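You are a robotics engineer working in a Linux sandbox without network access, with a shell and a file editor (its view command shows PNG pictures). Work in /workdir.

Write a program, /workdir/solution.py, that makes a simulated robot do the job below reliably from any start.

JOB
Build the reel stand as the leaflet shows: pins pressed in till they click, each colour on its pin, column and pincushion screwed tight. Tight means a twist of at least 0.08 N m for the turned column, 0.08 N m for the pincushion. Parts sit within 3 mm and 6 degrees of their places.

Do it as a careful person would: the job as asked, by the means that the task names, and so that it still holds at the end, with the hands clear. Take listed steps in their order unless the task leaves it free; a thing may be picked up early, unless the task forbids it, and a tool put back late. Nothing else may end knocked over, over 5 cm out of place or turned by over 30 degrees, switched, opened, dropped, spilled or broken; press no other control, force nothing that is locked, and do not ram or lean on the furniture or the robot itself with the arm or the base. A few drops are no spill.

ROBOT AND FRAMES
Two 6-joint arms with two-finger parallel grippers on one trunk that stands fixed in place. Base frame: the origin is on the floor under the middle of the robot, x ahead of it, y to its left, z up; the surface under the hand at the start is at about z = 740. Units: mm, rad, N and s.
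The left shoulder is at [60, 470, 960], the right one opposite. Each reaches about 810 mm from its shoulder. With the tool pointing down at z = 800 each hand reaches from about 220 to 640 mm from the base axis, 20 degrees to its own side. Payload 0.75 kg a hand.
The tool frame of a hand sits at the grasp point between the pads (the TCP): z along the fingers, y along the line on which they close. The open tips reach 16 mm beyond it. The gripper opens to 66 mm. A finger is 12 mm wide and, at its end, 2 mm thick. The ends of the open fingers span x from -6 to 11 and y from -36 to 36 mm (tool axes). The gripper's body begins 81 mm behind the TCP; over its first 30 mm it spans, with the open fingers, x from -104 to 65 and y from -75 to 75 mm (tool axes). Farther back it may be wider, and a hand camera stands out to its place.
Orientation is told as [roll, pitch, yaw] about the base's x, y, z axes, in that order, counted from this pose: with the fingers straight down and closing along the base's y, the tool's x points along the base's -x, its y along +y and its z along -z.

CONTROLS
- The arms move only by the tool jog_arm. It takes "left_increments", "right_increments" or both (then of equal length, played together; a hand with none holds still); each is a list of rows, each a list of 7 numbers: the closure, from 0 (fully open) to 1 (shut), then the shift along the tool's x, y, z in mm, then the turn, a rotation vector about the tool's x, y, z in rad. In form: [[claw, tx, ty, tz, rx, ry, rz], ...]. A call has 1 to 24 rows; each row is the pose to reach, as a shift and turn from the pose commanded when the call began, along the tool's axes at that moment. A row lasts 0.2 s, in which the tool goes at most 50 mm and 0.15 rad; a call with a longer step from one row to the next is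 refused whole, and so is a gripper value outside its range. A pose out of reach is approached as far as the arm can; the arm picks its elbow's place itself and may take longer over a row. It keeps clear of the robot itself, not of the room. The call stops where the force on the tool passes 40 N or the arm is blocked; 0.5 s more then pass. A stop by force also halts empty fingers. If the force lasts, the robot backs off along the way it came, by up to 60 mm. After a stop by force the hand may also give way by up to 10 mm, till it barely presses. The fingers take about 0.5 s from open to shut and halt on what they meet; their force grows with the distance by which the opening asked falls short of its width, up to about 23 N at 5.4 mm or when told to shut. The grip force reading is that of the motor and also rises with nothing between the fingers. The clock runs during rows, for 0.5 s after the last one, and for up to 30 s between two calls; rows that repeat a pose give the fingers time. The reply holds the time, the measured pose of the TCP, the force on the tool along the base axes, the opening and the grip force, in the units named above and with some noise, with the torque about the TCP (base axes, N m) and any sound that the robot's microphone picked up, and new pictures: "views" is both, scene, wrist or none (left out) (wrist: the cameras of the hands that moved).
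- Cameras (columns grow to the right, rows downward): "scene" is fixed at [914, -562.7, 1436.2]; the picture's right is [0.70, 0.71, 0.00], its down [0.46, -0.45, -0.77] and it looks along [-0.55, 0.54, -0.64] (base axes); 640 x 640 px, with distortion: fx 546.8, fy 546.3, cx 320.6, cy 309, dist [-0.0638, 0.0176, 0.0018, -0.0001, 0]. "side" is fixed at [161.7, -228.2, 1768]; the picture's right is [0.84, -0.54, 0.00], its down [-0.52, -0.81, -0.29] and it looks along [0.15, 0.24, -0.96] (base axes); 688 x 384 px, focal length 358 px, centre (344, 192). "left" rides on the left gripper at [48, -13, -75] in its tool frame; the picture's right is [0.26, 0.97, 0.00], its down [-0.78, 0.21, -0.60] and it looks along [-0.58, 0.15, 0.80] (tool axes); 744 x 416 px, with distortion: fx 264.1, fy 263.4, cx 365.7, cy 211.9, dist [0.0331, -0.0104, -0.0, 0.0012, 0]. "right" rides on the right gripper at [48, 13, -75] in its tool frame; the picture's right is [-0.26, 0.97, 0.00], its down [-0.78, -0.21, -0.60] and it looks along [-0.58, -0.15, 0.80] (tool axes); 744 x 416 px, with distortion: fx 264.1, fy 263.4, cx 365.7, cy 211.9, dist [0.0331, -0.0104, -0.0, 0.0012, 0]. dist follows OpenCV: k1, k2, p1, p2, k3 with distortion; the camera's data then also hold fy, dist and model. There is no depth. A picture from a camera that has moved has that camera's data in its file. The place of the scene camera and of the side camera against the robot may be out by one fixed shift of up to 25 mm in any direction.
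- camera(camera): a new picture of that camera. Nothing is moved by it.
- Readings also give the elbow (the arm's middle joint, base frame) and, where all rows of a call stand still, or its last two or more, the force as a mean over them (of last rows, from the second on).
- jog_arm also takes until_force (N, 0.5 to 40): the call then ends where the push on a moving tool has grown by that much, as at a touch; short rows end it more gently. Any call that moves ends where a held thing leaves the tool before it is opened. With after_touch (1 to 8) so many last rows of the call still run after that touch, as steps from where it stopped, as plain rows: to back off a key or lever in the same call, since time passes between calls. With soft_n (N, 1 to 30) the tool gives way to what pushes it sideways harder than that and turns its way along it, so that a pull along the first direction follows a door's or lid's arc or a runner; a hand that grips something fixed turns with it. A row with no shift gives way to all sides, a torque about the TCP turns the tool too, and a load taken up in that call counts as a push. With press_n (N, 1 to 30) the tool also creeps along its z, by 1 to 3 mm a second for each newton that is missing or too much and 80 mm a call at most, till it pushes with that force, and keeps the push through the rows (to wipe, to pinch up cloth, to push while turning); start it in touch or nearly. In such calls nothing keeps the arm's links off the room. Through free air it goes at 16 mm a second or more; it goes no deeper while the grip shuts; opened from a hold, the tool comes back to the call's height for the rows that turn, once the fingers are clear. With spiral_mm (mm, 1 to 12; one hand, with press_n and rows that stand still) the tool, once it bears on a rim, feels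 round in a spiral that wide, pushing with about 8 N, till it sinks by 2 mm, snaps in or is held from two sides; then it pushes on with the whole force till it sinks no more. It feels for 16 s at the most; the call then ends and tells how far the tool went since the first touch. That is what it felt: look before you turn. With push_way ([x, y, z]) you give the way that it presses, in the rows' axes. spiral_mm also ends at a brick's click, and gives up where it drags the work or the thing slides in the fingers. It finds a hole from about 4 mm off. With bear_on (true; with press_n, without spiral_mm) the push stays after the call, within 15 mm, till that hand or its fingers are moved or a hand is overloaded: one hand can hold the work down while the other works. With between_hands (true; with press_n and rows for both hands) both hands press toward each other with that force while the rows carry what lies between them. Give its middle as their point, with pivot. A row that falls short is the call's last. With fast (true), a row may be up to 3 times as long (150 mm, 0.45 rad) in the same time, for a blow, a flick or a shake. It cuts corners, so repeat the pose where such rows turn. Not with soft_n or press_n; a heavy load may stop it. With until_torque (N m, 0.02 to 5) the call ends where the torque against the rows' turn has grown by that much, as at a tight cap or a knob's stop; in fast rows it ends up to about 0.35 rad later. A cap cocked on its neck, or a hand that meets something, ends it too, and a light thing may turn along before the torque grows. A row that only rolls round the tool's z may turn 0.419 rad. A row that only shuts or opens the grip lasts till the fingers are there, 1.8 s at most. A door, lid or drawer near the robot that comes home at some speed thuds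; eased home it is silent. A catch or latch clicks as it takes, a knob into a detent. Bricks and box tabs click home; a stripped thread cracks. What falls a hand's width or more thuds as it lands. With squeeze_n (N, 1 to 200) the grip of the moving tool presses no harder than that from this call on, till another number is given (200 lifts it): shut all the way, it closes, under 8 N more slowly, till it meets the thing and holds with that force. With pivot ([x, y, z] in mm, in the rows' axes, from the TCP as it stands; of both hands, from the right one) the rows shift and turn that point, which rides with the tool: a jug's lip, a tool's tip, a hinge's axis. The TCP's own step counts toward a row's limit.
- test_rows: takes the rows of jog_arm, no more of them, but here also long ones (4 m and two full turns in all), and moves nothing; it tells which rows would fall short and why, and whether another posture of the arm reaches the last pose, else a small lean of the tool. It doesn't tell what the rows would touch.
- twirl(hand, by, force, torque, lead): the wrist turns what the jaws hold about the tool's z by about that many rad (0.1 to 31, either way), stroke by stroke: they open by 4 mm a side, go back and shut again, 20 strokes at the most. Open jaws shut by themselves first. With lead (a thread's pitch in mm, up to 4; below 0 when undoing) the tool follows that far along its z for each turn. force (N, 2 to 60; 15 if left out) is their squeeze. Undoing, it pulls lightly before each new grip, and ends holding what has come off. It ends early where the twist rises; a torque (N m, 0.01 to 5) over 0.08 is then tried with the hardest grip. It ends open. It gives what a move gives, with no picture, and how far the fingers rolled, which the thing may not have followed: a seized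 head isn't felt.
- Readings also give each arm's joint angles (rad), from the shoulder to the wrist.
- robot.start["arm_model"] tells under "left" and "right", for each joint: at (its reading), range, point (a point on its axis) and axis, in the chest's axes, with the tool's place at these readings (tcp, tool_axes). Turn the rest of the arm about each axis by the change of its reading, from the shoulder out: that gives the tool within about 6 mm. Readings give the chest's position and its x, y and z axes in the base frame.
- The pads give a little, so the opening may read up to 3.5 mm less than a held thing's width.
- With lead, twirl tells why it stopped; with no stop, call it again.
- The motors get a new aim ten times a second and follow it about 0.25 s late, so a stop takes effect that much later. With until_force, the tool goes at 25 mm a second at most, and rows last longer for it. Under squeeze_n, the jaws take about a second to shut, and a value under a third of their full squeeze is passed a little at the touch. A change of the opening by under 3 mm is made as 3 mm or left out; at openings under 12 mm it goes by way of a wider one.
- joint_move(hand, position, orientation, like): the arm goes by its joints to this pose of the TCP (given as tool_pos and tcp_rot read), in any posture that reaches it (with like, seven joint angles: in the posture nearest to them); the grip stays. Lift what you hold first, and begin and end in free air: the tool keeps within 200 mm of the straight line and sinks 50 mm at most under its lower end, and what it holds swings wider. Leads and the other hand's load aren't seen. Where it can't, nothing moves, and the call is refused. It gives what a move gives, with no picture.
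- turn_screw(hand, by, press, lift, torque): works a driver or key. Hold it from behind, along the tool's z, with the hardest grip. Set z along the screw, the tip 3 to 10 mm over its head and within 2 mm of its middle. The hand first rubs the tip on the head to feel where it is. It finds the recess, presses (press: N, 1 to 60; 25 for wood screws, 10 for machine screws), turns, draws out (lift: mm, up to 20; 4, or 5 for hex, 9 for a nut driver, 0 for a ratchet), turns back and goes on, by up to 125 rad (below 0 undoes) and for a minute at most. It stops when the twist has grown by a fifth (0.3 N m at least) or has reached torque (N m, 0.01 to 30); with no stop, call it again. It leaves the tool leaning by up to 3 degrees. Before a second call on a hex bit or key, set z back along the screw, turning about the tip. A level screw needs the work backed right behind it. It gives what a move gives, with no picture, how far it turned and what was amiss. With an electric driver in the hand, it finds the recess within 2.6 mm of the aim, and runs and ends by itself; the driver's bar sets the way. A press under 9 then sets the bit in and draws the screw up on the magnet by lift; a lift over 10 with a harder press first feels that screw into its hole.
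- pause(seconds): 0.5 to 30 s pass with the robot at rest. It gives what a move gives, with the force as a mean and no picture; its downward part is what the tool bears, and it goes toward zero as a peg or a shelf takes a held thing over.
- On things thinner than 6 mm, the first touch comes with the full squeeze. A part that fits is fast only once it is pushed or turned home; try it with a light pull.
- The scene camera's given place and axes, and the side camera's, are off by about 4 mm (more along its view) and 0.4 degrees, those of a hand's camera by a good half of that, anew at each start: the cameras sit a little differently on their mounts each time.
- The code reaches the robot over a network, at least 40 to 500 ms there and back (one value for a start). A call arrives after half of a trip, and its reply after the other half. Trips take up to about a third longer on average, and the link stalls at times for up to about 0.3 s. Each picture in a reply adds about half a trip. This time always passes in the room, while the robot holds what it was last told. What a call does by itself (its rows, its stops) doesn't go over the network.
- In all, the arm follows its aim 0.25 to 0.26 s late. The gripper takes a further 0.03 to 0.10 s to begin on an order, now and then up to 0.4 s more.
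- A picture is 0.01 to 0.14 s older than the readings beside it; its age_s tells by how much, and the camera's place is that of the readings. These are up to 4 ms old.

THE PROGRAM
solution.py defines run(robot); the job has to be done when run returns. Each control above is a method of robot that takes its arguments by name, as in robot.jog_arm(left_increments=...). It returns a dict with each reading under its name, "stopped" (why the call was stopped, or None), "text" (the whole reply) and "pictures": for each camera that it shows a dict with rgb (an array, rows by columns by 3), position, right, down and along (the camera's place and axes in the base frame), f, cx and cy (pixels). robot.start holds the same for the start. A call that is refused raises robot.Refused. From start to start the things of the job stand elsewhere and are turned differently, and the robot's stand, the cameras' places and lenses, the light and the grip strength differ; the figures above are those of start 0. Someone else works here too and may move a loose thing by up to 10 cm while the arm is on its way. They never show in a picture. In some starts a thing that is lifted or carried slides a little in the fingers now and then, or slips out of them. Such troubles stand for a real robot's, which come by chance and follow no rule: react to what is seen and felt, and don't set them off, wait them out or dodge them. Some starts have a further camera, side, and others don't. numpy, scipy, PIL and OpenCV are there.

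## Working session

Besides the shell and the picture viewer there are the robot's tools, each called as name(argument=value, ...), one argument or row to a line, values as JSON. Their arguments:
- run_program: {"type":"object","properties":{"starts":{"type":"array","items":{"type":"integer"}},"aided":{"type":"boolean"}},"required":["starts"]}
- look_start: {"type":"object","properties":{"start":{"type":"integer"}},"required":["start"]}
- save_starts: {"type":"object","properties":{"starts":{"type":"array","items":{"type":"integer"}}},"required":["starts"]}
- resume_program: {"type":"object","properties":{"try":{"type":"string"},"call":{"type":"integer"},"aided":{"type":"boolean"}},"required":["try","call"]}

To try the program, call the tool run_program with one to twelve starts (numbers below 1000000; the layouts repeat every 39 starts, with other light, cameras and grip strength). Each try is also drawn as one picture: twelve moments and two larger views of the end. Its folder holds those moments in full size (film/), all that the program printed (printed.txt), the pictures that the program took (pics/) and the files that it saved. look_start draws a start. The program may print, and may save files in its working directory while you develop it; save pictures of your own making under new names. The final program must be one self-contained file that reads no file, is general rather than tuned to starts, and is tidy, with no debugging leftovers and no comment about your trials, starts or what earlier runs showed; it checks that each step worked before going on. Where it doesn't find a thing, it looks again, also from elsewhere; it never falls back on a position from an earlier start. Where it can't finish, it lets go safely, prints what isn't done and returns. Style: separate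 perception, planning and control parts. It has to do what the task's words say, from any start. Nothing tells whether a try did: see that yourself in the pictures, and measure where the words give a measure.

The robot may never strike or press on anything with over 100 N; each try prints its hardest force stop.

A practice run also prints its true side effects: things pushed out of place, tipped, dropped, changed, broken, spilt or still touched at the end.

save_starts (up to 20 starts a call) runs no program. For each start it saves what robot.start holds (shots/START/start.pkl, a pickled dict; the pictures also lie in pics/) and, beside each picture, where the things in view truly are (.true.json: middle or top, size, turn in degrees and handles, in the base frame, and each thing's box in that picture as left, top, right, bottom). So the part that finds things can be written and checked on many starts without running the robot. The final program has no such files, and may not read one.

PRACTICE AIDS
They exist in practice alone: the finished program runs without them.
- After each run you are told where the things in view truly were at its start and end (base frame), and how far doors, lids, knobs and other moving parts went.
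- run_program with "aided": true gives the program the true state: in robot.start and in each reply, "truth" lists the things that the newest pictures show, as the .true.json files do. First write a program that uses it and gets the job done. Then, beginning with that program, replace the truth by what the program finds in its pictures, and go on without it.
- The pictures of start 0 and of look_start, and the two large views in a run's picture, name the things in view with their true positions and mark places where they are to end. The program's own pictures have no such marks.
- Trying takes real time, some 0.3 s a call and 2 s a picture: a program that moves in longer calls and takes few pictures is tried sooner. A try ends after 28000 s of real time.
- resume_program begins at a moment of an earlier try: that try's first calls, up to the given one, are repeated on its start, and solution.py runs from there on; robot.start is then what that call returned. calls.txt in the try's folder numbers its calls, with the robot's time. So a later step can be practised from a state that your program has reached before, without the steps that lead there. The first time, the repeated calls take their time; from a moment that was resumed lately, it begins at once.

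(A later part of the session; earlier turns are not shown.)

```bash
cd /workdir && cat src/d_planning.py src/e_control.py
```

```text
# ===================================================================================== PLANNING

PITCHES, AZIMUTHS = np.radians(np.arange(-90, 91, 5)), np.arange(24) * np.pi / 12
FINGER_GAP = 7.         # between each open finger and the part
BACK_OFF = 45.          # the hand comes in along its fingers from this far
HEADROOM = 16.          # a carried part stops this far over what it goes on or in
CRUISE = 44.            # paths keep above this height, in case a loose part has been moved
HOP_COST = 2.           # against the cost of awkward postures and tight places
FINGERTIPS = np.array([4.8, 0., 16.])

# One arm takes a part that it sees at seen_at with its tool at pick, and brings it to the place.
Hop = namedtuple('Hop', 'cost arm seen_at pick place')
# An arm holds a part with its tool at this pose; if it is screwed, it can turn it clockwise by arc.
Hold = namedtuple('Hold', 'cost arm tool arc')


class Place:
    """Where a part can go: at the pose local on the body holder. It enters by entry mm, and finds its
    way in from capture mm aside."""

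    def __init__(self, holder, local, entry=0., capture=3., screwed=False):
        self.holder, self.local, self.entry, self.capture, self.screwed = holder, local, entry, capture, screwed

    @property
    def T(self):
        return self.holder.T @ self.local


def strain(q):
    """How awkward the postures are; infinite for those that the arm cannot or should not take."""
    waist, shoulder, elbow, forearm, pitch, roll = np.moveaxis(q, -1, 0)
    outward = norm(UPPER_ARM) * np.sin(shoulder + ELBOW_STRAIGHT) + FOREARM * np.sin(shoulder + elbow)
    slack = np.stack([(elbow - .5) / .45, (2.45 - elbow) / .3, (1.18 - shoulder) / .1, (pitch - .4) / .3,
                      (2.1 - pitch) / .2, (1.7 - abs(forearm)) / .6, (2.85 - abs(roll)) / .5,
                      (outward * np.cos(waist) - 70) / 40], -1)
    cost = (np.maximum(1 - slack, 0) ** 2).sum(-1) + .03 * roll ** 2 + .15 * forearm ** 2
    return np.where((slack > 0).all(-1), cost, np.inf)


def tool_poses(point):
    """Tool poses, by pitch and azimuth, that have this point of the tool at the origin. A pitch above
    zero leans the fingers along the azimuth and takes the camera down."""
    return np.array([[spin(azimuth) @ pose(rot((0, -pitch, 0)) @ DOWN) @ shift(*-point) for azimuth in AZIMUTHS]
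                     for pitch in PITCHES])


PINCHES = tool_poses(PAD)


def opening_for(part):
    return min(part.grip_width + 2 * FINGER_GAP, FULL_OPENING)


def aligned(T, axis):
    """T swung about its origin till its z lies along the axis."""
    return pose(swing(T[:3, 2], axis) @ T[:3, :3], T[:3, 3])


def nearest_equal(part, T, reference):
    """Of the poses that look the same as T for this part, the one nearest to the reference."""
    if part.two_way and T[:3, 2] @ reference[:3, 2] < 0:
        T = part.flipped(T)
    return T if part.keyed else pose(aligned(reference, T[:3, 2])[:3, :3], T[:3, 3])


def levelled(part, T):
    """T turned about the part's axis so that its y is level, if that makes no difference to the part."""
    across = np.cross(UP, T[:3, 2])
    if part.keyed or norm(across) < .05:
        return T
    return pose(np.c_[np.cross(unit(across), T[:3, 2]), unit(across), T[:3, 2]], T[:3, 3])


def off_the_floor(tools, opening):
    """The tool poses, raised where the fingertips would touch the mat or the table."""
    tips = np.vstack([np.add(FINGER_TIP[:4], (0, opening / 2, 0)) * (1, side, 1) for side in (1, -1)])
    tips = tips @ np.swapaxes(tools[..., :3, :3], -1, -2) + tools[..., None, :3, 3]
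    tools = tools.copy()
    tools[..., 2, 3] += np.maximum((floor_at(tips) + 1.5 - tips[..., 2]).max(-1), 0)
    return tools


def envelope(part, T):
    """A prism round the part at the pose T."""
    a = np.arange(8) * np.pi / 4
    return Hull(carry(T, [(1.06 * part.radius * np.cos(b), 1.06 * part.radius * np.sin(b), z)
                          for b in a for z in (0, part.height)]))


def clearance(tools, opening, points, load=None):
    """For each tool pose, how far the hand and its load stay from the points and the floor."""
    room = np.empty(len(tools))
    outline = [np.add(hull.corners, (0, opening / 2, 0)) * (1, side, 1) for hull in FINGER for side in (1, -1)]
    outline = np.vstack(outline + ([load.corners] if load else []))
    for i, T in enumerate(tools):
        local = carry(inv(T), points)
        near = local[norm(local) < 190]
        folded = np.c_[near[:, 0], np.abs(near[:, 1]) - opening / 2, near[:, 2]]
        slim, bulky = carry(T, outline), carry(T, PALM_OUTLINE)
        room[i] = np.concatenate(
            [hull.distance(folded) for hull in FINGER] + [hull.distance(local[local[:, 2] < -30]) - 4 for hull in PALM] +
            [slim[:, 2] - floor_at(slim) + 4, bulky[:, 2] - floor_at(bulky, 20) - 4] +
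            ([load.distance(near)] if load else [])).min()
    return room


def surface(bodies):
    """Points on all of the bodies that stand out above the mat."""
    return np.vstack([carry(body.T, body.skin) for body in bodies])


class Station:
    """What it costs each arm to hold a part at a place, by pitch and azimuth of the grip; or, for a part
    that is in the hand already, by azimuth alone."""

    def __init__(self, part, place, arms, points, in_hand=None):
        self.part, self.place, self.arms, self.points, self.checked = part, place, arms, points, False
        if in_hand is None:
            self.tools = off_the_floor(place.T @ shift(z=part.grip_height) @ PINCHES, opening_for(part))
        else:
            self.tools = place.T @ np.array([[spin(a) for a in ([0] if part.keyed else AZIMUTHS)]]) @ inv(in_hand)
        stages = (self.tools, self.tools @ shift(z=-BACK_OFF), shift(z=place.entry + HEADROOM) @ self.tools)
        camera_side, across, along = np.moveaxis(self.tools[..., 2, :3], -1, 0)
        self.joints = np.array([[arm.calibration.joints(T) for T in stages] for arm in arms])
        self.cost = (strain(self.joints).max(1) + 1.2 * np.arccos(np.clip(-along, -1, 1)) ** 2 + 20 * across ** 2 +
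                     3 * np.maximum(camera_side + .1, 0) ** 2)
        self.cost[:, (np.abs(across) > .4) | (along > -.35)] = np.inf
        self.arcs = np.zeros(self.cost.shape)

    def check(self):
        """Adds the cost of coming close to things, which takes longer to find."""
        opening, usable, self.checked = opening_for(self.part), np.isfinite(self.cost).any(0), True
        points = np.vstack([self.points[norm(self.points - self.place.T[:3, 3]) < 270],
                            carry(self.place.T, self.part.skin)])
        room = np.where(usable, np.inf, -1.)
        for back in (0, 30):
            usable = room > 2
            room[usable] = np.minimum(room[usable], clearance(self.tools[usable] @ shift(z=-back), opening, points))
        self.cost = self.cost + np.where(room > 2, np.maximum(1 - (room - 2) / 4.5, 0) ** 2, np.inf)
        if self.place.screwed:
            self.weigh_strokes()
        return self

    def weigh_strokes(self):
        """Lets each grip cost what the best clockwise stroke from it does."""
        q, worst, options = self.joints[:, 0], self.cost, []
        smooth = np.abs(q - np.roll(q, 1, 2)).max(-1) < .7
        for steps in range(1, 17):
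            onward = np.where(np.roll(smooth, steps - 1, 2), np.roll(self.cost, steps, 2), np.inf)
            worst = np.maximum(worst, onward)
            options.append(worst + 10 / steps)
        self.cost, self.arcs = np.min(options, axis=0), (np.argmin(options, axis=0) + 1) * AZIMUTHS[1]

    @property
    def holds(self):
        """The least cost for each way of holding the part that makes a difference to it."""
        return self.cost if self.part.keyed else self.cost.min(2, keepdims=True)

    def best(self):
        index = np.unravel_index(self.cost.argmin(), self.cost.shape)
        return Hold(self.cost[index], self.arms[index[0]], self.tools[index[1:]], self.arcs[index])


def plan_hop(part, start, goal, relays, arms, points):
    """The first hop of the cheapest route for the part to its goal: directly or by way of relays."""
    ends_up = [part.T, part.flipped(part.T)] if part.two_way else [part.T]
    starts = [Place(start.holder, inv(start.holder.T) @ levelled(part, T), start.entry) for T in ends_up]
    stations = [Station(part, place, arms, points) for place in [goal] + starts + relays]
    while True:
        holds = np.array([station.holds.ravel() for station in stations])
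        hops = np.array([(holds + row).min(1) for row in holds]) + HOP_COST
        to_goal, onward = shortest_path(hops, indices=0, return_predecessors=True)
        route = [1 + to_goal[1:1 + len(starts)].argmin()]
        if not np.isfinite(to_goal[route[0]]):
            return Hop(np.inf, None, None, None, None)
        while route[-1]:
            route.append(onward[route[-1]])
        unchecked = [stations[i] for i in route if not stations[i].checked]
        if not unchecked:
            break
        unchecked[0].check()
    first, second = stations[route[0]], stations[route[1]]
    a, p, z = np.unravel_index((first.holds + second.holds).argmin(), first.holds.shape)
    pick = first.tools[p, z if part.keyed else first.cost[a, p].argmin()]
    return Hop(to_goal[route[0]], arms[a], first.place.T, pick, second.place)


def free_spots(part, board, points):
    """Places on the mat where the part can be set down with room round it."""
    spots = [np.array([x, y, 0.]) for x in (-175, -140, -100, -20) for y in range(-300, 301, 50)]
    spots = [spot for spot in spots if norm((points - spot)[:, :2]).min() > part.radius + 28
             and spot[0] - part.radius > MAT_X[0] + 5]
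    poses = [shift(*spot) @ spin(k * np.pi / 2) for spot in spots for k in range(4 if part.keyed else 1)]
    poses = [] if part.slim else poses
    if abs(part.T[2, 2]) < .5:
        lying = pose(rot((0, np.pi / 2, 0)), (-part.height / 2, 0, part.radius))
        poses += [shift(*spot) @ spin(k * np.pi / 4) @ lying for spot in spots[::3] for k in range(8)]
    return [Place(board, T) for T in poses]


def plan_press(top, arms, points):
    """The best way to set the shut fingertips on the point top from above."""
    tools = (shift(*top) @ tool_poses(FINGERTIPS)).reshape(-1, 4, 4)
    lean, options = np.arccos(np.clip(-tools[:, 2, 2], -1, 1)), []
    for arm in arms:
        cost = strain(np.array([arm.calibration.joints(shift(z=z) @ tools) for z in (0, 20)])).max(0)
        cost = cost + 10 * lean ** 2 + 3 * np.maximum(tools[:, 2, 0], 0) + np.where(lean < .62, 0, np.inf)
        options += [Hold(cost[i], arm, tools[i], 0.) for i in np.flatnonzero(np.isfinite(cost))]
    for hold in sorted(options, key=lambda hold: hold.cost):
        if clearance([shift(z=-3) @ hold.tool], 0., points)[0] > 6:
            return hold
    raise Trouble('no hand can press there')


def plan_view(arm, target, distance, points, avoid=()):
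    """The cheapest posture in which the hand's camera sees the target from that far, away from the
    camera places to avoid; as (cost, joints)."""
    mount = arm.calibration.mount
    tools = (shift(*target) @ tool_poses(carry(mount, unit(np.array([0, .12, 1.])) * distance))).reshape(-1, 4, 4)
    cameras, q = tools @ mount, arm.calibration.joints(tools)
    cost = strain(q) + 3 * (np.arccos(-cameras[:, 2, 2]) - .55) ** 2 + np.where(cameras[:, 2, 2] > -.35, np.inf, 0)
    for eye in avoid:
        cost = cost + 2 * np.exp(-(norm(cameras[:, :3, 3] - eye) / (.5 * distance)) ** 2)
    for i in np.argsort(cost)[:60]:
        if np.isfinite(cost[i]) and clearance(tools[i:i + 1], FULL_OPENING, points)[0] > 25:
            return cost[i], q[i]
    return np.inf, None


def plan_path(arm, end, opening, points, load=None):
    """Postures from the arm's own to end that keep clear of things, with the shoulder raised on the
    way no more than it takes."""
    start, raised, best = arm.q, np.array([0, -1., 0, 0, 0, 0]), (-np.inf, None)
    for a, b in sorted(itertools.product((0, .05, .12, .22, .36, .55), repeat=2), key=lambda ab: sum(ab) + max(ab)):
        corners = [start, start + a * raised, end + b * raised, end]
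        path = np.vstack([np.linspace(p, q, int(norm((q - p) * (1, 1, .7, .4, .4, .2)) / .035) + 2)
                          for p, q in zip(corners, corners[1:])])
        tools = np.array([arm.calibration.tool(q) for q in path])
        room, at = clearance(tools, opening, points, load), tools[:, :3, 3]
        needed = np.minimum(room[0] - 2 + .2 * norm(at - at[0]), room[-1] - 2 + .2 * norm(at - at[-1]))
        lowest = (tools[:, 2, :3] @ np.vstack([FINGERTIPS, *([load.corners] if load else [])]).T).min(1) + at[:, 2]
        away = np.minimum(norm((at - at[0])[:, :2]), norm((at - at[-1])[:, :2]))
        spare = min((room - np.minimum(needed, 16)).min(), np.where(away > 45, lowest - CRUISE - 10, 1).min())
        if spare > best[0]:
            best = spare, corners[1:]
        if spare > 0:
            break
    if best[0] < -8:
        raise Trouble('no free path')
    return best[1]


class Groping:
    """Where to try next for a hole, as an offset from where it is seen, given the tries that failed."""
    CELL = .2

    def __init__(self, capture):
        self.capture, self.offsets = capture, plane(*[np.arange(-30, 31) * self.CELL] * 2, 0)
        self.chance = (1 + (norm(self.offsets) / 1.6) ** 2) ** -2.5

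    def failed_at(self, offset):
        self.chance *= 1 - .75 * np.exp(-(norm((self.offsets - offset)[..., :2]) / self.capture) ** 4)

    @property
    def next(self):
        worth = cv2.GaussianBlur(self.chance, (0, 0), .6 * self.capture / self.CELL)
        return self.offsets.reshape(-1, 3)[worth.argmax()]
# ====================================================================================== CONTROL

STIFFNESS = 1000 * np.array([60, 250, 200, 45, 75, 7])      # of the joints, N mm to the radian
ROWS_A_CALL, SHIFT_A_ROW, TURN_A_ROW = 24, 28., .11
STILL = np.zeros(6)


def eased(count):
    """Shares of a way, row by row, that begin and end gently."""
    steps = np.minimum(np.minimum(np.arange(count) / 2 + .4, (np.arange(count)[::-1] + .6) ** 1.5 / 5), 1)
    return np.cumsum(steps) / steps.sum()


def rows_between(a, b):
    """How many rows it takes from one pose to the other at full pace."""
    twist = twist_between(a, b)
    return max(norm(twist[:3]) / SHIFT_A_ROW, norm(twist[3:]) / TURN_A_ROW)


class Arm:
    """Moves one arm so that its soft joints come to rest where they are wanted.

    q is the posture as read, wanted the one last asked for, and aim what the motors are told for it.
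    latched tells whether the last catch that was heard during its moves took or let go.
    """

    def __init__(self, robot, name, board):
        self.robot, self.name, self.side, start = robot, name, 1 if name == 'right' else -1, robot.start
        chest = pose(np.transpose(start['chest axes']), start['chest position'])
        self.shoulder = chest @ shift(*start['arm_model'][name]['point'][1])
        self.calibration = Calibration(inv(board) @ self.shoulder, self.side)
        self.claw, self.load, self.in_hand = 0., None, None
        self.trim, self.arrivals, self.latched = np.zeros(6), 0, None
        self._read(start)
        self.aim = self.wanted = self.q

    def _read(self, reply):
        R = Rotation.from_euler('xyz', reply[self.name + '_tcp_rot']).as_matrix() @ DOWN
        self.reply, self.opening = reply, reply[self.name + '_opening']
        rough = np.delete(reply[self.name + '_joint angles'], 2) * (self.side, 1, 1, self.side, 1, self.side)
        fine = inverse(inv(self.shoulder) @ pose(R, reply[self.name + '_tool_pos']))
        self.q = fine if np.abs(fine - rough).max() < .02 else rough
        for sound in re.findall('snap|click|pop', str(reply.get('heard'))):
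            self.latched = sound != 'pop'

    @property
    def tool(self):
        return self.calibration.tool(self.q)

    @property
    def wanted_tool(self):
        return self.calibration.tool(self.wanted)

    @property
    def lag(self):
        """How far the pads are above where they are wanted."""
        return (self.tool - self.wanted_tool)[2] @ np.r_[PAD, 1]

    @property
    def twist(self):
        """The torque, in N m, that resists a clockwise turn about the vertical."""
        return self.reply[self.name + '_ft_torque'][2]

    def call(self, control, **arguments):
        try:
            self._read(getattr(self.robot, control)(**arguments))
        except self.robot.Refused as refusal:
            raise Trouble(f'the {self.name} arm refused: {refusal}')

    def aim_for(self, q, way=STILL):
        """The aim that brings each joint to rest at q after moving up (1), down (-1) or not at all (0)."""
        reach = norm(forward(q)[0][:2, 3]) / 1000
        sag, friction = [0, .042 * reach, .006, 0, .002, 0], [.004, .024 * reach, .004, .001, .002, .003]
        return q - sag + way * friction + self.trim

    def set_posture(self, q):
        """Goes to q by the robot's own planning, which also tells what pose is commanded."""
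        T = self.shoulder @ forward(self.aim_for(q))[0]
        self.call('joint_move', hand=self.name, position=T[:3, 3].tolist(),
                  orientation=Rotation.from_matrix(T[:3, :3] @ DOWN).as_euler('xyz').tolist())
        self.wanted, self.aim = q, self.aim_for(q)

    def send(self, aims, claws=None, look=False, **options):
        """Plays the joint aims, a row each, or more where one is too far from the last."""
        rows, before = [], self.aim
        for aim, claw in zip(aims, [self.claw] * len(aims) if claws is None else claws):
            count = int(rows_between(forward(before)[0], forward(aim)[0]) / 1.3) + 1
            rows += [(claw, between) for between in np.linspace(before, aim, count + 1)[1:]]
            before = aim
        while rows:
            now, rows = rows[:ROWS_A_CALL], rows[ROWS_A_CALL:]
            steps = [(claw, inv(forward(self.aim)[0]) @ forward(aim)[0]) for claw, aim in now]
            steps = [np.r_[claw, T[:3, 3], rotvec(T[:3, :3])].tolist() for claw, T in steps]
            self.call('jog_arm', **{self.name + '_increments': steps}, views='wrist' if look and not rows else 'none',
                      **options)
            self.claw, self.aim = now[-1]
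            if self.reply['stopped']:
                self.aim = self.wanted = self.q
                raise Trouble(f'the {self.name} arm was stopped: {self.reply["stopped"]}')

    def follow(self, path, look=False):
        """Moves through the postures of path, taking up each joint's play before it turns back."""
        path = np.vstack([self.wanted, path])
        ways = np.sign(np.diff(path, axis=0)) * (np.abs(np.diff(path, axis=0)) > 1e-5)
        ways[:, np.ptp(path, axis=0) < 1e-3] = 0
        self.wanted = path[-1]
        self.send([self.aim_for(q, way) for q, way in zip(path, [ways[0], *ways])], look=look)

    def travel(self, corners, look=False):
        """Moves briskly through the given postures."""
        self.trim, self.arrivals, self.wanted = np.zeros(6), 0, self.q
        corners = [self.q, *corners]
        dense = np.vstack([np.linspace(p, q, 12) for p, q in zip(corners, corners[1:])])
        poses = [forward(q)[0] for q in dense]
        rows = np.r_[0, np.cumsum([rows_between(a, b) + 1e-9 for a, b in zip(poses, poses[1:])])]
        at = eased(int(rows[-1]) + 4) * rows[-1]
        self.follow(np.transpose([np.interp(at, rows, joint) for joint in dense.T]), look)

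    def line(self, tool, pace):
        """Postures on the straight line to this tool pose, about pace mm apart."""
        start = self.wanted_tool
        twist = twist_between(start, tool)
        count = int(max(norm(twist[:3]) / pace, norm(twist[3:]) / .06)) + 3
        return self.checked(self.calibration.joints(np.array([nudge(start, share * twist) for share in eased(count)])))

    def around(self, axis, tool, angles, heights):
        """Postures that carry this tool pose round the vertical through the point axis."""
        path = self.calibration.joints(np.array([shift(*axis + UP * z) @ spin(angle) @ shift(*-axis) @ tool
                                                 for angle, z in zip(angles, heights)]))
        return self.checked(path)

    def checked(self, path):
        if not np.isfinite(path).all() or np.abs(np.diff(np.vstack([self.wanted, path]), axis=0)).max() > .6:
            raise Trouble(f'the {self.name} arm cannot reach there')
        return path

    def glide(self, tool, look=False, pace=10.):
        self.follow(self.line(tool, pace), look)

    def lower(self, step, expected=False):
        """Goes down by step; tells whether the hand then bears on something, which takes less to tell
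        where a touch is expected."""
        lag = self.lag
        self.glide(shift(z=-step) @ self.wanted_tool, pace=2.5)
        return self.lag > 5.5 or self.lag - lag > 2 and (expected or self.lag > 2.6)

    def approach(self, tool, back, look=False):
        """Comes slowly to a tool pose in free air, from that pose shifted by back. Every joint arrives
        from the same side each time, so what it misses by is made up for from then on."""
        end, lead_in = self.calibration.joints(tool), self.line(shift(*back) @ tool, 14)
        way = lead_in[-1] - end
        way = np.where(np.abs(way) < .006, .006, way)
        self.follow(np.vstack([lead_in[:-2], end + np.outer((1, .6, .3, .12, 0), way)]), look)
        self.arrivals += 1
        self.trim = self.trim - np.clip(self.q - end, -.015, .015) * max(1 / (self.arrivals + .3), .3)

    def hold(self, opening=None, look=False, **options):
        """Stays where it is while the fingers go to this opening."""
        claw = self.claw if opening is None else 1 - opening / FULL_OPENING
        self.send([self.aim] * 2, [claw, claw], look, **options)

    def push(self, force, look=False):
        """Stays in the wanted posture while the pads push with this force."""
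        torques = self.calibration.jacobian(self.wanted, carry(self.wanted_tool, PAD))[:3].T @ force
        aim = self.aim_for(self.wanted) + torques / STIFFNESS
        self.send([(self.aim + aim) / 2, aim, aim, aim], look=look)

    def relax(self, opening=None):
        """Stops pushing on what the hand touches, then takes the fingers to this opening."""
        self.wanted = self.q
        aim, claw = self.aim_for(self.q), self.claw if opening is None else 1 - opening / FULL_OPENING
        self.send([aim] * 4, [self.claw] * 2 + [claw] * 2)

    def retreat(self, way):
        """Backs out along the way, as far as the arm reaches, and makes sure of what is commanded."""
        self.wanted = self.q
        for share in (1, .6, .3):
            if np.isfinite(self.calibration.joints(shift(*share * way) @ self.tool)).all():
                self.glide(shift(*share * way) @ self.tool, pace=8)
                break
        self.set_posture(self.wanted)
```

```bash
cd /workdir && cat src/f_job.py
```

```text
# ====================================================================================== THE JOB

THREAD_PITCH, THREAD_LENGTH = 1., 4.
TRIES_AT_A_HOLE, TRIES_AT_A_STEP = 8, 6
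TIGHT = .17                     # N m: the twist that is asked for, on top of the joints' own friction


class Handler:
    """Finds, picks up and puts down the parts. places tells where those sit that are not simply loose."""

    def __init__(self, robot):
        self.robot, self.scene = robot, Scene()
        self.overview = Picture(robot.start['pictures']['scene'])
        board, _ = find_board(self.overview, self.scene.known())
        self.arms = [Arm(robot, name, board) for name in ('left', 'right')]
        self.busy, self.places, self.pictures, self.brought = None, {}, [], set()
        self.lay_out()

    def lay_out(self):
        """The pins' holders, and the places that the leaflet gives the pins and the other parts."""
        scene, base, tier = self.scene, self.scene.base, self.scene.tier
        self.holders = [Place(scene.board, shift(*at), HOLDER_TOP, 1.1) for at in HOLDERS]
        self.sockets = {colour: Place(base, shift(*socket_at(corner), PIN_SEAT), BOSS_TOP - PIN_SEAT, 1.)
                        for colour, corner in LARGE_REELS.items()}
        rod, shoulder = scene.column.height - SHOULDER_OF_COLUMN, COLUMN_SEAT + SHOULDER_OF_COLUMN
        self.goals = {
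            scene.column: Place(base, shift(z=COLUMN_SEAT), STUD_TOP - COLUMN_SEAT, 1.5, screwed=True),
            tier: Place(base, shift(z=shoulder), rod, 1.5),
            scene.thimble: Place(tier, shift(*peg_at(THIMBLE_CORNER), TIER_TOP), WOODEN_PEG_TOP - TIER_TOP, 2.),
            scene.cushion: Place(base, shift(z=shoulder + HUB_TOP), rod - HUB_TOP, 1.5, screwed=True)}
        for colour, corner in LARGE_REELS.items():
            pin_top = PIN_SEAT + scene.pins[0].height
            self.goals[scene.reels[colour]] = Place(base, shift(*socket_at(corner), BOSS_TOP), pin_top - BOSS_TOP)
        for colour, corner in SMALL_REELS.items():
            self.goals[scene.reels[colour]] = Place(tier, shift(*peg_at(corner), TIER_TOP), BRASS_PEG_TOP - TIER_TOP)

    def empty_holes(self):
        return [place for place in [*self.holders, *self.sockets.values()] if place not in self.places.values()]

    # ----- moving about

    def obstacles(self, *but):
        return surface(self.scene.known(*but))

    @staticmethod
    def parked(arm):
        return inverse(pose(DOWN, (260, 40 * arm.side, 40)))

    def travel(self, arm, q, opening=None, look=True):
        """Takes the arm to a posture, once the other one is out of the way."""
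        if self.busy not in (None, arm):
            self.travel(self.busy, self.parked(self.busy), look=False)
        self.busy = arm
        if not np.isfinite(q).all():
            raise Trouble(f'the {arm.name} arm cannot reach there')
        load = arm.load and envelope(arm.load, arm.in_hand)
        corners = plan_path(arm, q, max(arm.opening, opening or 0), self.obstacles(arm.load), load)
        if opening is not None:
            arm.claw = 1 - opening / FULL_OPENING
        arm.travel(corners, look)

    def travel_to(self, arm, tool, opening=None):
        self.travel(arm, arm.calibration.joints(tool), opening)

    # ----- finding the parts

    def view(self, target, distance, arms=None, avoid=()):
        """Takes a picture of the target with the hand that does it most easily."""
        plans = [(*plan_view(arm, np.array(target, float), distance, self.obstacles(), avoid), arm)
                 for arm in arms or self.arms]
        cost, q, arm = min(plans, key=lambda plan: plan[0] + .7 * (plan[2] is not self.busy))
        if np.isfinite(cost):
            self.travel(arm, q, FULL_OPENING)
            self.pictures.append(self.scene.see(arm)[0])

    def survey(self):
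        """Looks all over the mat with both hands and the fixed camera."""
        self.pictures = []
        for arm in self.arms:
            for x, y, distance in ((-40, 60, 290), (-130, 130, 250), (-130, 310, 250), (20, 260, 270)):
                self.view((x, -arm.side * y, 0), distance, [arm])
        self.pictures.append(self.overview)

    def begin(self):
        for arm in self.arms:
            picture = Picture(self.robot.start['pictures'][arm.name])
            arm.calibration.mount, _ = measure_mount(picture, arm.calibration.mount, arm.opening)
            arm.set_posture(self.parked(arm))
        self.survey()
        self.scene.easel.T = find_easel(self.pictures)
        for part in self.scene.parts:
            self.find(part)

    def find(self, part):
        """Searches the pictures at hand for a missing part: in the places made for it, then all over."""
        if part.T is None:
            others, options = self.scene.known(part), []
            seats = self.empty_holes() if part.slim else [self.goals[part]] if part in self.brought else []
            for seat in seats:
                part.T = seat.T
                options.append((agreement(part, self.pictures, others), seat))
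            share, seat = max(options, key=lambda option: option[0], default=(0, None))
            if share > .3:
                part.T, self.places[part] = seat.T, seat
            else:
                share, T, _ = search(part, self.pictures, others)
                part.T = T if share > .3 else None
        return part.T is not None

    def lose(self, part):
        if part.T is not None:
            part.last_seen, part.T = part.middle, None
        self.places.pop(part, None)
        self.scene.fitted.pop(part, None)

    def locate(self, part):
        """Looks for a missing part: round where it was, from several sides, and then everywhere."""
        if part.T is None and part.last_seen is not None:
            self.pictures = []
            for distance in (270, 220, 300):
                self.view(part.last_seen * (1, 1, .5), distance, avoid=[picture.eye for picture in self.pictures])
                if len(self.pictures) > 1 and self.find(part):
                    break
        if part.T is None:
            self.survey()
        if not self.find(part):
            raise Trouble(f'the {part.name} is nowhere to be seen')

    def sight(self, arm, part, cov=None):
        """Measures a part in the hand's newest picture; it is lost if it is not where it should be.
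        A pin in a hole can only stand upright there."""
        if part.slim and part in self.places:
            picture, edges_agree = self.scene.see(arm)[0], False
            part.T = self.places[part].T
        else:
            picture, result = self.scene.see(arm, {part: part.cov + spread(.3, .005) if cov is None else cov})
            edges_agree = result.counts[part] < 8 or result.qualities[part] > .25
        share = None if edges_agree else support(picture, part, self.scene.known(part))
        if share is not None and share < .2:
            self.lose(part)
            raise Trouble(f'the {part.name} is not where it was')

    # ----- picking up

    def close_in(self, arm, part, tool_for, tolerance=(1.5, 1., 1.5)):
        """Brings the open fingers round the part; tool_for() gives the pose for that, as now believed."""
        for _ in range(4):
            tool = tool_for()
            if (np.abs(carry(inv(arm.tool) @ tool, PAD) - PAD) < tolerance).all():
                break
            arm.approach(tool, -14 * tool[:3, 2], look=True)
            self.sight(arm, part)

    def grasp(self, arm, part, look=False):
        arm.hold(0., look)
        if not max(part.grip_width - 7, 2.5) < arm.opening < part.grip_width + 3:
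            raise Trouble(f'the fingers missed the {part.name}')

    def pick(self, part, hop):
        arm, scene, opening, place = hop.arm, self.scene, opening_for(part), self.places.get(part)
        self.travel_to(arm, hop.pick @ shift(z=-BACK_OFF), opening)
        if place:
            self.sight(arm, part, spread((.3, .3, .3), (.02, .02, .01)))
        else:
            picture, expected = scene.see(arm)[0], part.T
            share, T, cov = settle(part, picture, scene.known(part), part.middle * (1, 1, 0))
            part.T = expected
            if share < .3:
                self.lose(part)
                raise Trouble(f'the {part.name} is not where it was')
            part.T = T
            self.sight(arm, part, cov)
            change = twist_between(hop.seen_at, nearest_equal(part, part.T, hop.seen_at))
            if norm(change[:3]) > 12 or norm(change[3:]) > .25:
                raise Trouble(f'the {part.name} lies otherwise than it seemed')
        grip = inv(hop.seen_at) @ hop.pick
        self.close_in(arm, part, lambda: off_the_floor(nearest_equal(part, part.T, hop.seen_at) @ grip, opening))
        self.grasp(arm, part, look=True)
        if part.slim:
            scene.see(arm)
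        held = inv(arm.tool) @ nearest_equal(part, part.T, hop.seen_at)
        middle = carry(held, UP * part.grip_height) * (1, 0, 1)
        arm.load = part
        arm.in_hand = pose(aligned(held, unit(held[:3, 2] * (1, 0, 1)))[:3, :3], middle) @ shift(z=-part.grip_height)
        if not part.slim:
            self.see_load(arm)
        self.places.pop(part, None)
        scene.fitted.pop(part, None)
        arm.wanted = arm.q
        arm.glide(shift(z=place.entry + 3 if place else 6) @ arm.tool, pace=4)
        arm.glide(shift(z=36) @ arm.wanted_tool, look=True)
        self.see_load(arm)

    # ----- putting down

    def see_load(self, arm, slide=1.5, sway=.04, over_hole=False):
        """Measures how the load sits in the fingers, where it may have slid along its axis and swayed
        between the pads. Over a hole a pin's shiny foot cannot be told from what it mirrors."""
        part = arm.load
        if self.has_slipped_out(arm):
            raise Trouble(f'the {part.name} slipped out')
        held, across = arm.tool @ arm.in_hand, arm.tool[:3, 1]
        axes = np.c_[np.cross(across, held[:3, 2]), across, held[:3, 2]]
        pivot = carry(arm.tool, PAD) - held[:3, 3]
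        if part.slim:
            slip = spread((.15, .15, slide), (.008, sway, .01), axes, pivot)
            self.scene.see(arm, {part: slip}, part.skin[part.skin[:, 2] < 12] if over_hole else None)
        else:
            self.scene.see(arm, {part: spread((1, .25, 1.5), (.015, .04, .015), axes, pivot)})

    @staticmethod
    def has_slipped_out(arm):
        return arm.opening < max(arm.load.grip_width - 8, 2.5)

    @staticmethod
    def miss(arm, T):
        """How far the load's underside is from that of the pose T."""
        return (arm.tool @ arm.in_hand)[:3, 3] - T[:3, 3]

    @staticmethod
    def tool_for(arm, T):
        """The tool pose, nearest to the present one, that has the load at T."""
        return nearest_equal(arm.load, T, arm.tool @ arm.in_hand) @ inv(arm.in_hand)

    def plan_put(self, arm, place):
        return Station(arm.load, place, [arm], self.obstacles(arm.load), arm.in_hand).check().best()

    def line_up(self, arm, place, offset):
        """Brings the load to just over its place, aside by the offset."""
        for k in range(6):
            tool = self.tool_for(arm, shift(*offset + UP * (place.entry + 3)) @ place.T)
            arm.approach(tool, 13 * UP, look=k == 0)
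            if k == 0:
                self.see_load(arm, .3, .002, over_hole=True)
            aside = norm((self.miss(arm, place.T) - offset)[:2])
            if aside < .55 * place.capture ** .7 * max(1, k - 1):
                return
        raise Trouble(f'the {arm.load.name} cannot be brought over its place')

    def sink(self, arm, place):
        """Lowers the load till something bears it; gives how far from its seat it then is."""
        while True:
            before = self.miss(arm, place.T)
            free_run = 4 < before[2] < place.entry - 4.5 and not place.screwed and arm.lag < 2
            borne = arm.lower(np.clip(before[2] - 2.5, 3, 9) if free_run else 3, expected=before[2] < 1.5)
            if borne or before[2] < -8:
                return np.r_[before[:2], self.miss(arm, place.T)[2]]

    def put(self, arm, place):
        """Brings the load to its place and lowers it into it; gives how it is then held."""
        hold, groping = self.plan_put(arm, place), Groping(place.capture)
        if not np.isfinite(hold.cost):
            raise Trouble(f'the {arm.load.name} cannot be put there as it is held')
        self.travel_to(arm, shift(z=place.entry + HEADROOM) @ hold.tool)
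        self.see_load(arm, 2, .004, over_hole=True)
        if place is self.goals.get(arm.load):
            self.brought.add(arm.load)
        for _ in range(TRIES_AT_A_HOLE):
            self.line_up(arm, place, groping.next)
            miss = self.sink(arm, place)
            if miss[2] < (THREAD_LENGTH + 3 if place.screwed else 4.5):
                return hold
            groping.failed_at(miss)
            arm.glide(self.tool_for(arm, shift(z=place.entry + HEADROOM) @ place.T), look=True, pace=6)
            self.see_load(arm, .3, .03, over_hole=True)
        raise Trouble(f'the {arm.load.name} does not go in')

    def let_go(self, arm, place):
        part, arm.load = arm.load, None
        part.T = nearest_equal(part, place.T, arm.tool @ arm.in_hand) if place.entry else arm.tool @ arm.in_hand
        if place.entry:
            self.places[part] = place
        arm.relax(opening_for(part))

    def withdraw(self, arm):
        arm.glide(arm.wanted_tool @ shift(z=-BACK_OFF), look=True)

    def relays(self, part):
        """The places where a part can wait for another grip."""
        return free_spots(part, self.scene.board, self.obstacles(part)) + (self.empty_holes() if part.slim else [])

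    def plan(self, part, goal):
        start = self.places.get(part, Place(self.scene.board, part.T))
        relays = [place for place in self.relays(part) if place is not goal]
        return plan_hop(part, start, goal, relays, self.arms, self.obstacles(part))

    def recover(self):
        """After trouble: gets the hand free and empty."""
        arm = self.busy
        part = arm.load
        if part and self.has_slipped_out(arm):
            part.T, arm.load = arm.tool @ arm.in_hand, None
            self.lose(part)
        if not arm.load:
            arm.relax(min(arm.opening + 2 * FINGER_GAP, FULL_OPENING) if arm.claw == 1 else None)
        arm.retreat(50 * UP if arm.load else -BACK_OFF * arm.tool[:3, 2])
        if arm.load:
            places = sorted(self.relays(part), key=lambda place: norm(place.T[:3, 3] - arm.tool[:3, 3]))
            for place in places:
                if np.isfinite(self.plan_put(arm, place).cost):
                    self.put(arm, place)
                    self.let_go(arm, place)
                    return self.withdraw(arm)
            raise Trouble(f'there is nowhere to put the {part.name} down')


class Builder(Handler):
    """Does the leaflet's steps and checks each of them."""

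    def bring(self, part, goal):
        """Takes the part to the goal, by as many hops as it needs, and leaves the fingers round it."""
        for _ in range(4):
            self.locate(part)
            hop = self.plan(part, goal)
            if not np.isfinite(hop.cost):
                raise Trouble(f'no grip brings the {part.name} to its place')
            self.pick(part, hop)
            hold = self.put(hop.arm, hop.place)
            if hop.place is goal:
                return hold
            self.let_go(hop.arm, hop.place)
            self.withdraw(hop.arm)
        raise Trouble(f'the {part.name} does not get to its place')

    def set_in(self, part, goal):
        """Puts a part in its place, lets go and looks whether it sits there."""
        arm = self.bring(part, goal).arm
        self.let_go(arm, goal)
        self.withdraw(arm)
        self.sight(arm, part, spread((.5, .5, 2), (.02, .02, .05)))
        if not part.slim:
            self.scene.fix(part, goal.holder)

    def press_home(self, pin, socket):
        """Presses the pin down with the shut fingertips till it clicks."""
        hold = plan_press(carry(pin.T, UP * pin.height), self.arms, self.obstacles(pin))
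        arm = hold.arm

        def over(height):
            return pose(hold.tool[:3, :3], carry(pin.T, UP * pin.height) + UP * height) @ shift(*-FINGERTIPS)

        self.travel_to(arm, over(18), 0.)
        self.sight(arm, pin)
        for _ in range(4):
            arm.approach(over(3), 13 * UP)
            if norm((arm.tool - over(3))[:2, 3]) < 1:
                break
        arm.latched = False
        while not arm.lower(3, expected=(arm.tool - over(0))[2, 3] < 1.5) and (arm.tool - over(0))[2, 3] > -5:
            pass
        arm.wanted = arm.q
        for force in range(10, 39, 4):
            if arm.latched or (arm.tool - over(0))[2, 3] < -5:
                break
            arm.push(-UP * force)
        arm.push(np.zeros(3))
        arm.glide(over(25), look=True)
        self.sight(arm, pin)
        if not arm.latched:
            raise Trouble(f'{pin.name} did not click')
        self.scene.fix(pin, socket.holder)

    def fit_pin(self, socket):
        pin = next((pin for pin, place in self.places.items() if place is socket), None)
        if pin is None:
            spare = [pin for pin in self.scene.pins if pin not in self.scene.fitted]
            for pin in spare:
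                self.locate(pin)
            pin = min(spare, key=lambda pin: self.plan(pin, socket).cost)
            self.set_in(pin, socket)
        self.press_home(pin, socket)

    def stroke(self, arm, goal, arc):
        """Turns what the fingers hold clockwise by arc; gives the twist that it then resists with."""
        angles, arm.wanted = eased(int(arc / .11) + 3) * arc, arm.q
        arm.follow(arm.around(goal.T[:3, 3], arm.tool, -angles, -1 - THREAD_PITCH * angles / (2 * np.pi)))
        return arm.twist

    def screw_on(self, part, goal):
        """Sets a part on its thread and turns it, stroke by stroke, till it is down and tight."""
        if self.places.get(part) is not goal:
            hold = self.bring(part, goal)
            self.stroke(hold.arm, goal, hold.arc)
            height = self.miss(hold.arm, goal.T)[2]
            self.let_go(hold.arm, goal)
            part.T = shift(z=height) @ part.T
            self.withdraw(hold.arm)
        now = Place(goal.holder, inv(goal.holder.T) @ part.T, screwed=True)
        _, arm, tool, arc = Station(part, now, self.arms, self.obstacles(part)).check().best()
        grip, play, tight = inv(now.T) @ tool, spread((.3, .3, .5), (.004, .004, .01)), 0
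        self.travel_to(arm, tool @ shift(z=-BACK_OFF), opening_for(part))
        self.sight(arm, part, spread((.5, .5, 2), (.01, .01, .01)))
        for _ in range(int(2 * np.pi * (THREAD_LENGTH + 2) / THREAD_PITCH / arc) + 2):
            self.close_in(arm, part, lambda: nearest_equal(part, part.T, now.T) @ grip, (2.5, 2, 3))
            start = arm.tool
            self.grasp(arm, part)
            twist = self.stroke(arm, goal, arc)
            arm.relax(opening_for(part))
            turned = np.arctan2(*(start[:3, :3] @ arm.tool[:3, :3].T)[1::-1, 0]) % (2 * np.pi)
            angles = turned * (eased(int(turned / .11) + 4) - 1)
            arm.follow(arm.around(goal.T[:3, 3], nearest_equal(part, part.T, now.T) @ grip, angles, 0 * angles), look=True)
            self.sight(arm, part, play)
            tight = tight + 1 if twist > TIGHT and (part.T - goal.T)[2, 3] < 1.5 else 0
            if tight == 2:
                break
        self.withdraw(arm)
        if tight < 2:
            raise Trouble(f'the {part.name} does not get tight')
        self.scene.fix(part, goal.holder)

    def attempt(self, name, step, *arguments):
        """Does a step, and again after trouble."""
        for _ in range(TRIES_AT_A_STEP):
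            try:
                return step(*arguments)
            except Trouble as trouble:
                print(f'{name}: {trouble}')
                self.recover()
        raise Trouble(f'{name} did not work out')

    def steps(self):
        """The leaflet's steps, as (name, method, arguments)."""
        scene = self.scene
        for colour in sorted(LARGE_REELS, key=lambda colour: (-LARGE_REELS[colour][0], LARGE_REELS[colour][1])):
            yield f'pin for the {colour} reel', self.fit_pin, self.sockets[colour]
        large, small = ([scene.reels[colour] for colour in sorted(plan, key=lambda colour: -plan[colour][0])]
                        for plan in (LARGE_REELS, SMALL_REELS))
        for part in (scene.column, *large, scene.tier, *small, scene.thimble, scene.cushion):
            goal = self.goals[part]
            yield part.name, self.screw_on if goal.screwed else self.set_in, part, goal


def run(robot):
    builder = Builder(robot)
    builder.begin()
    for step in builder.steps():
        builder.attempt(*step)
    builder.travel(builder.busy, builder.parked(builder.busy), look=False)
```

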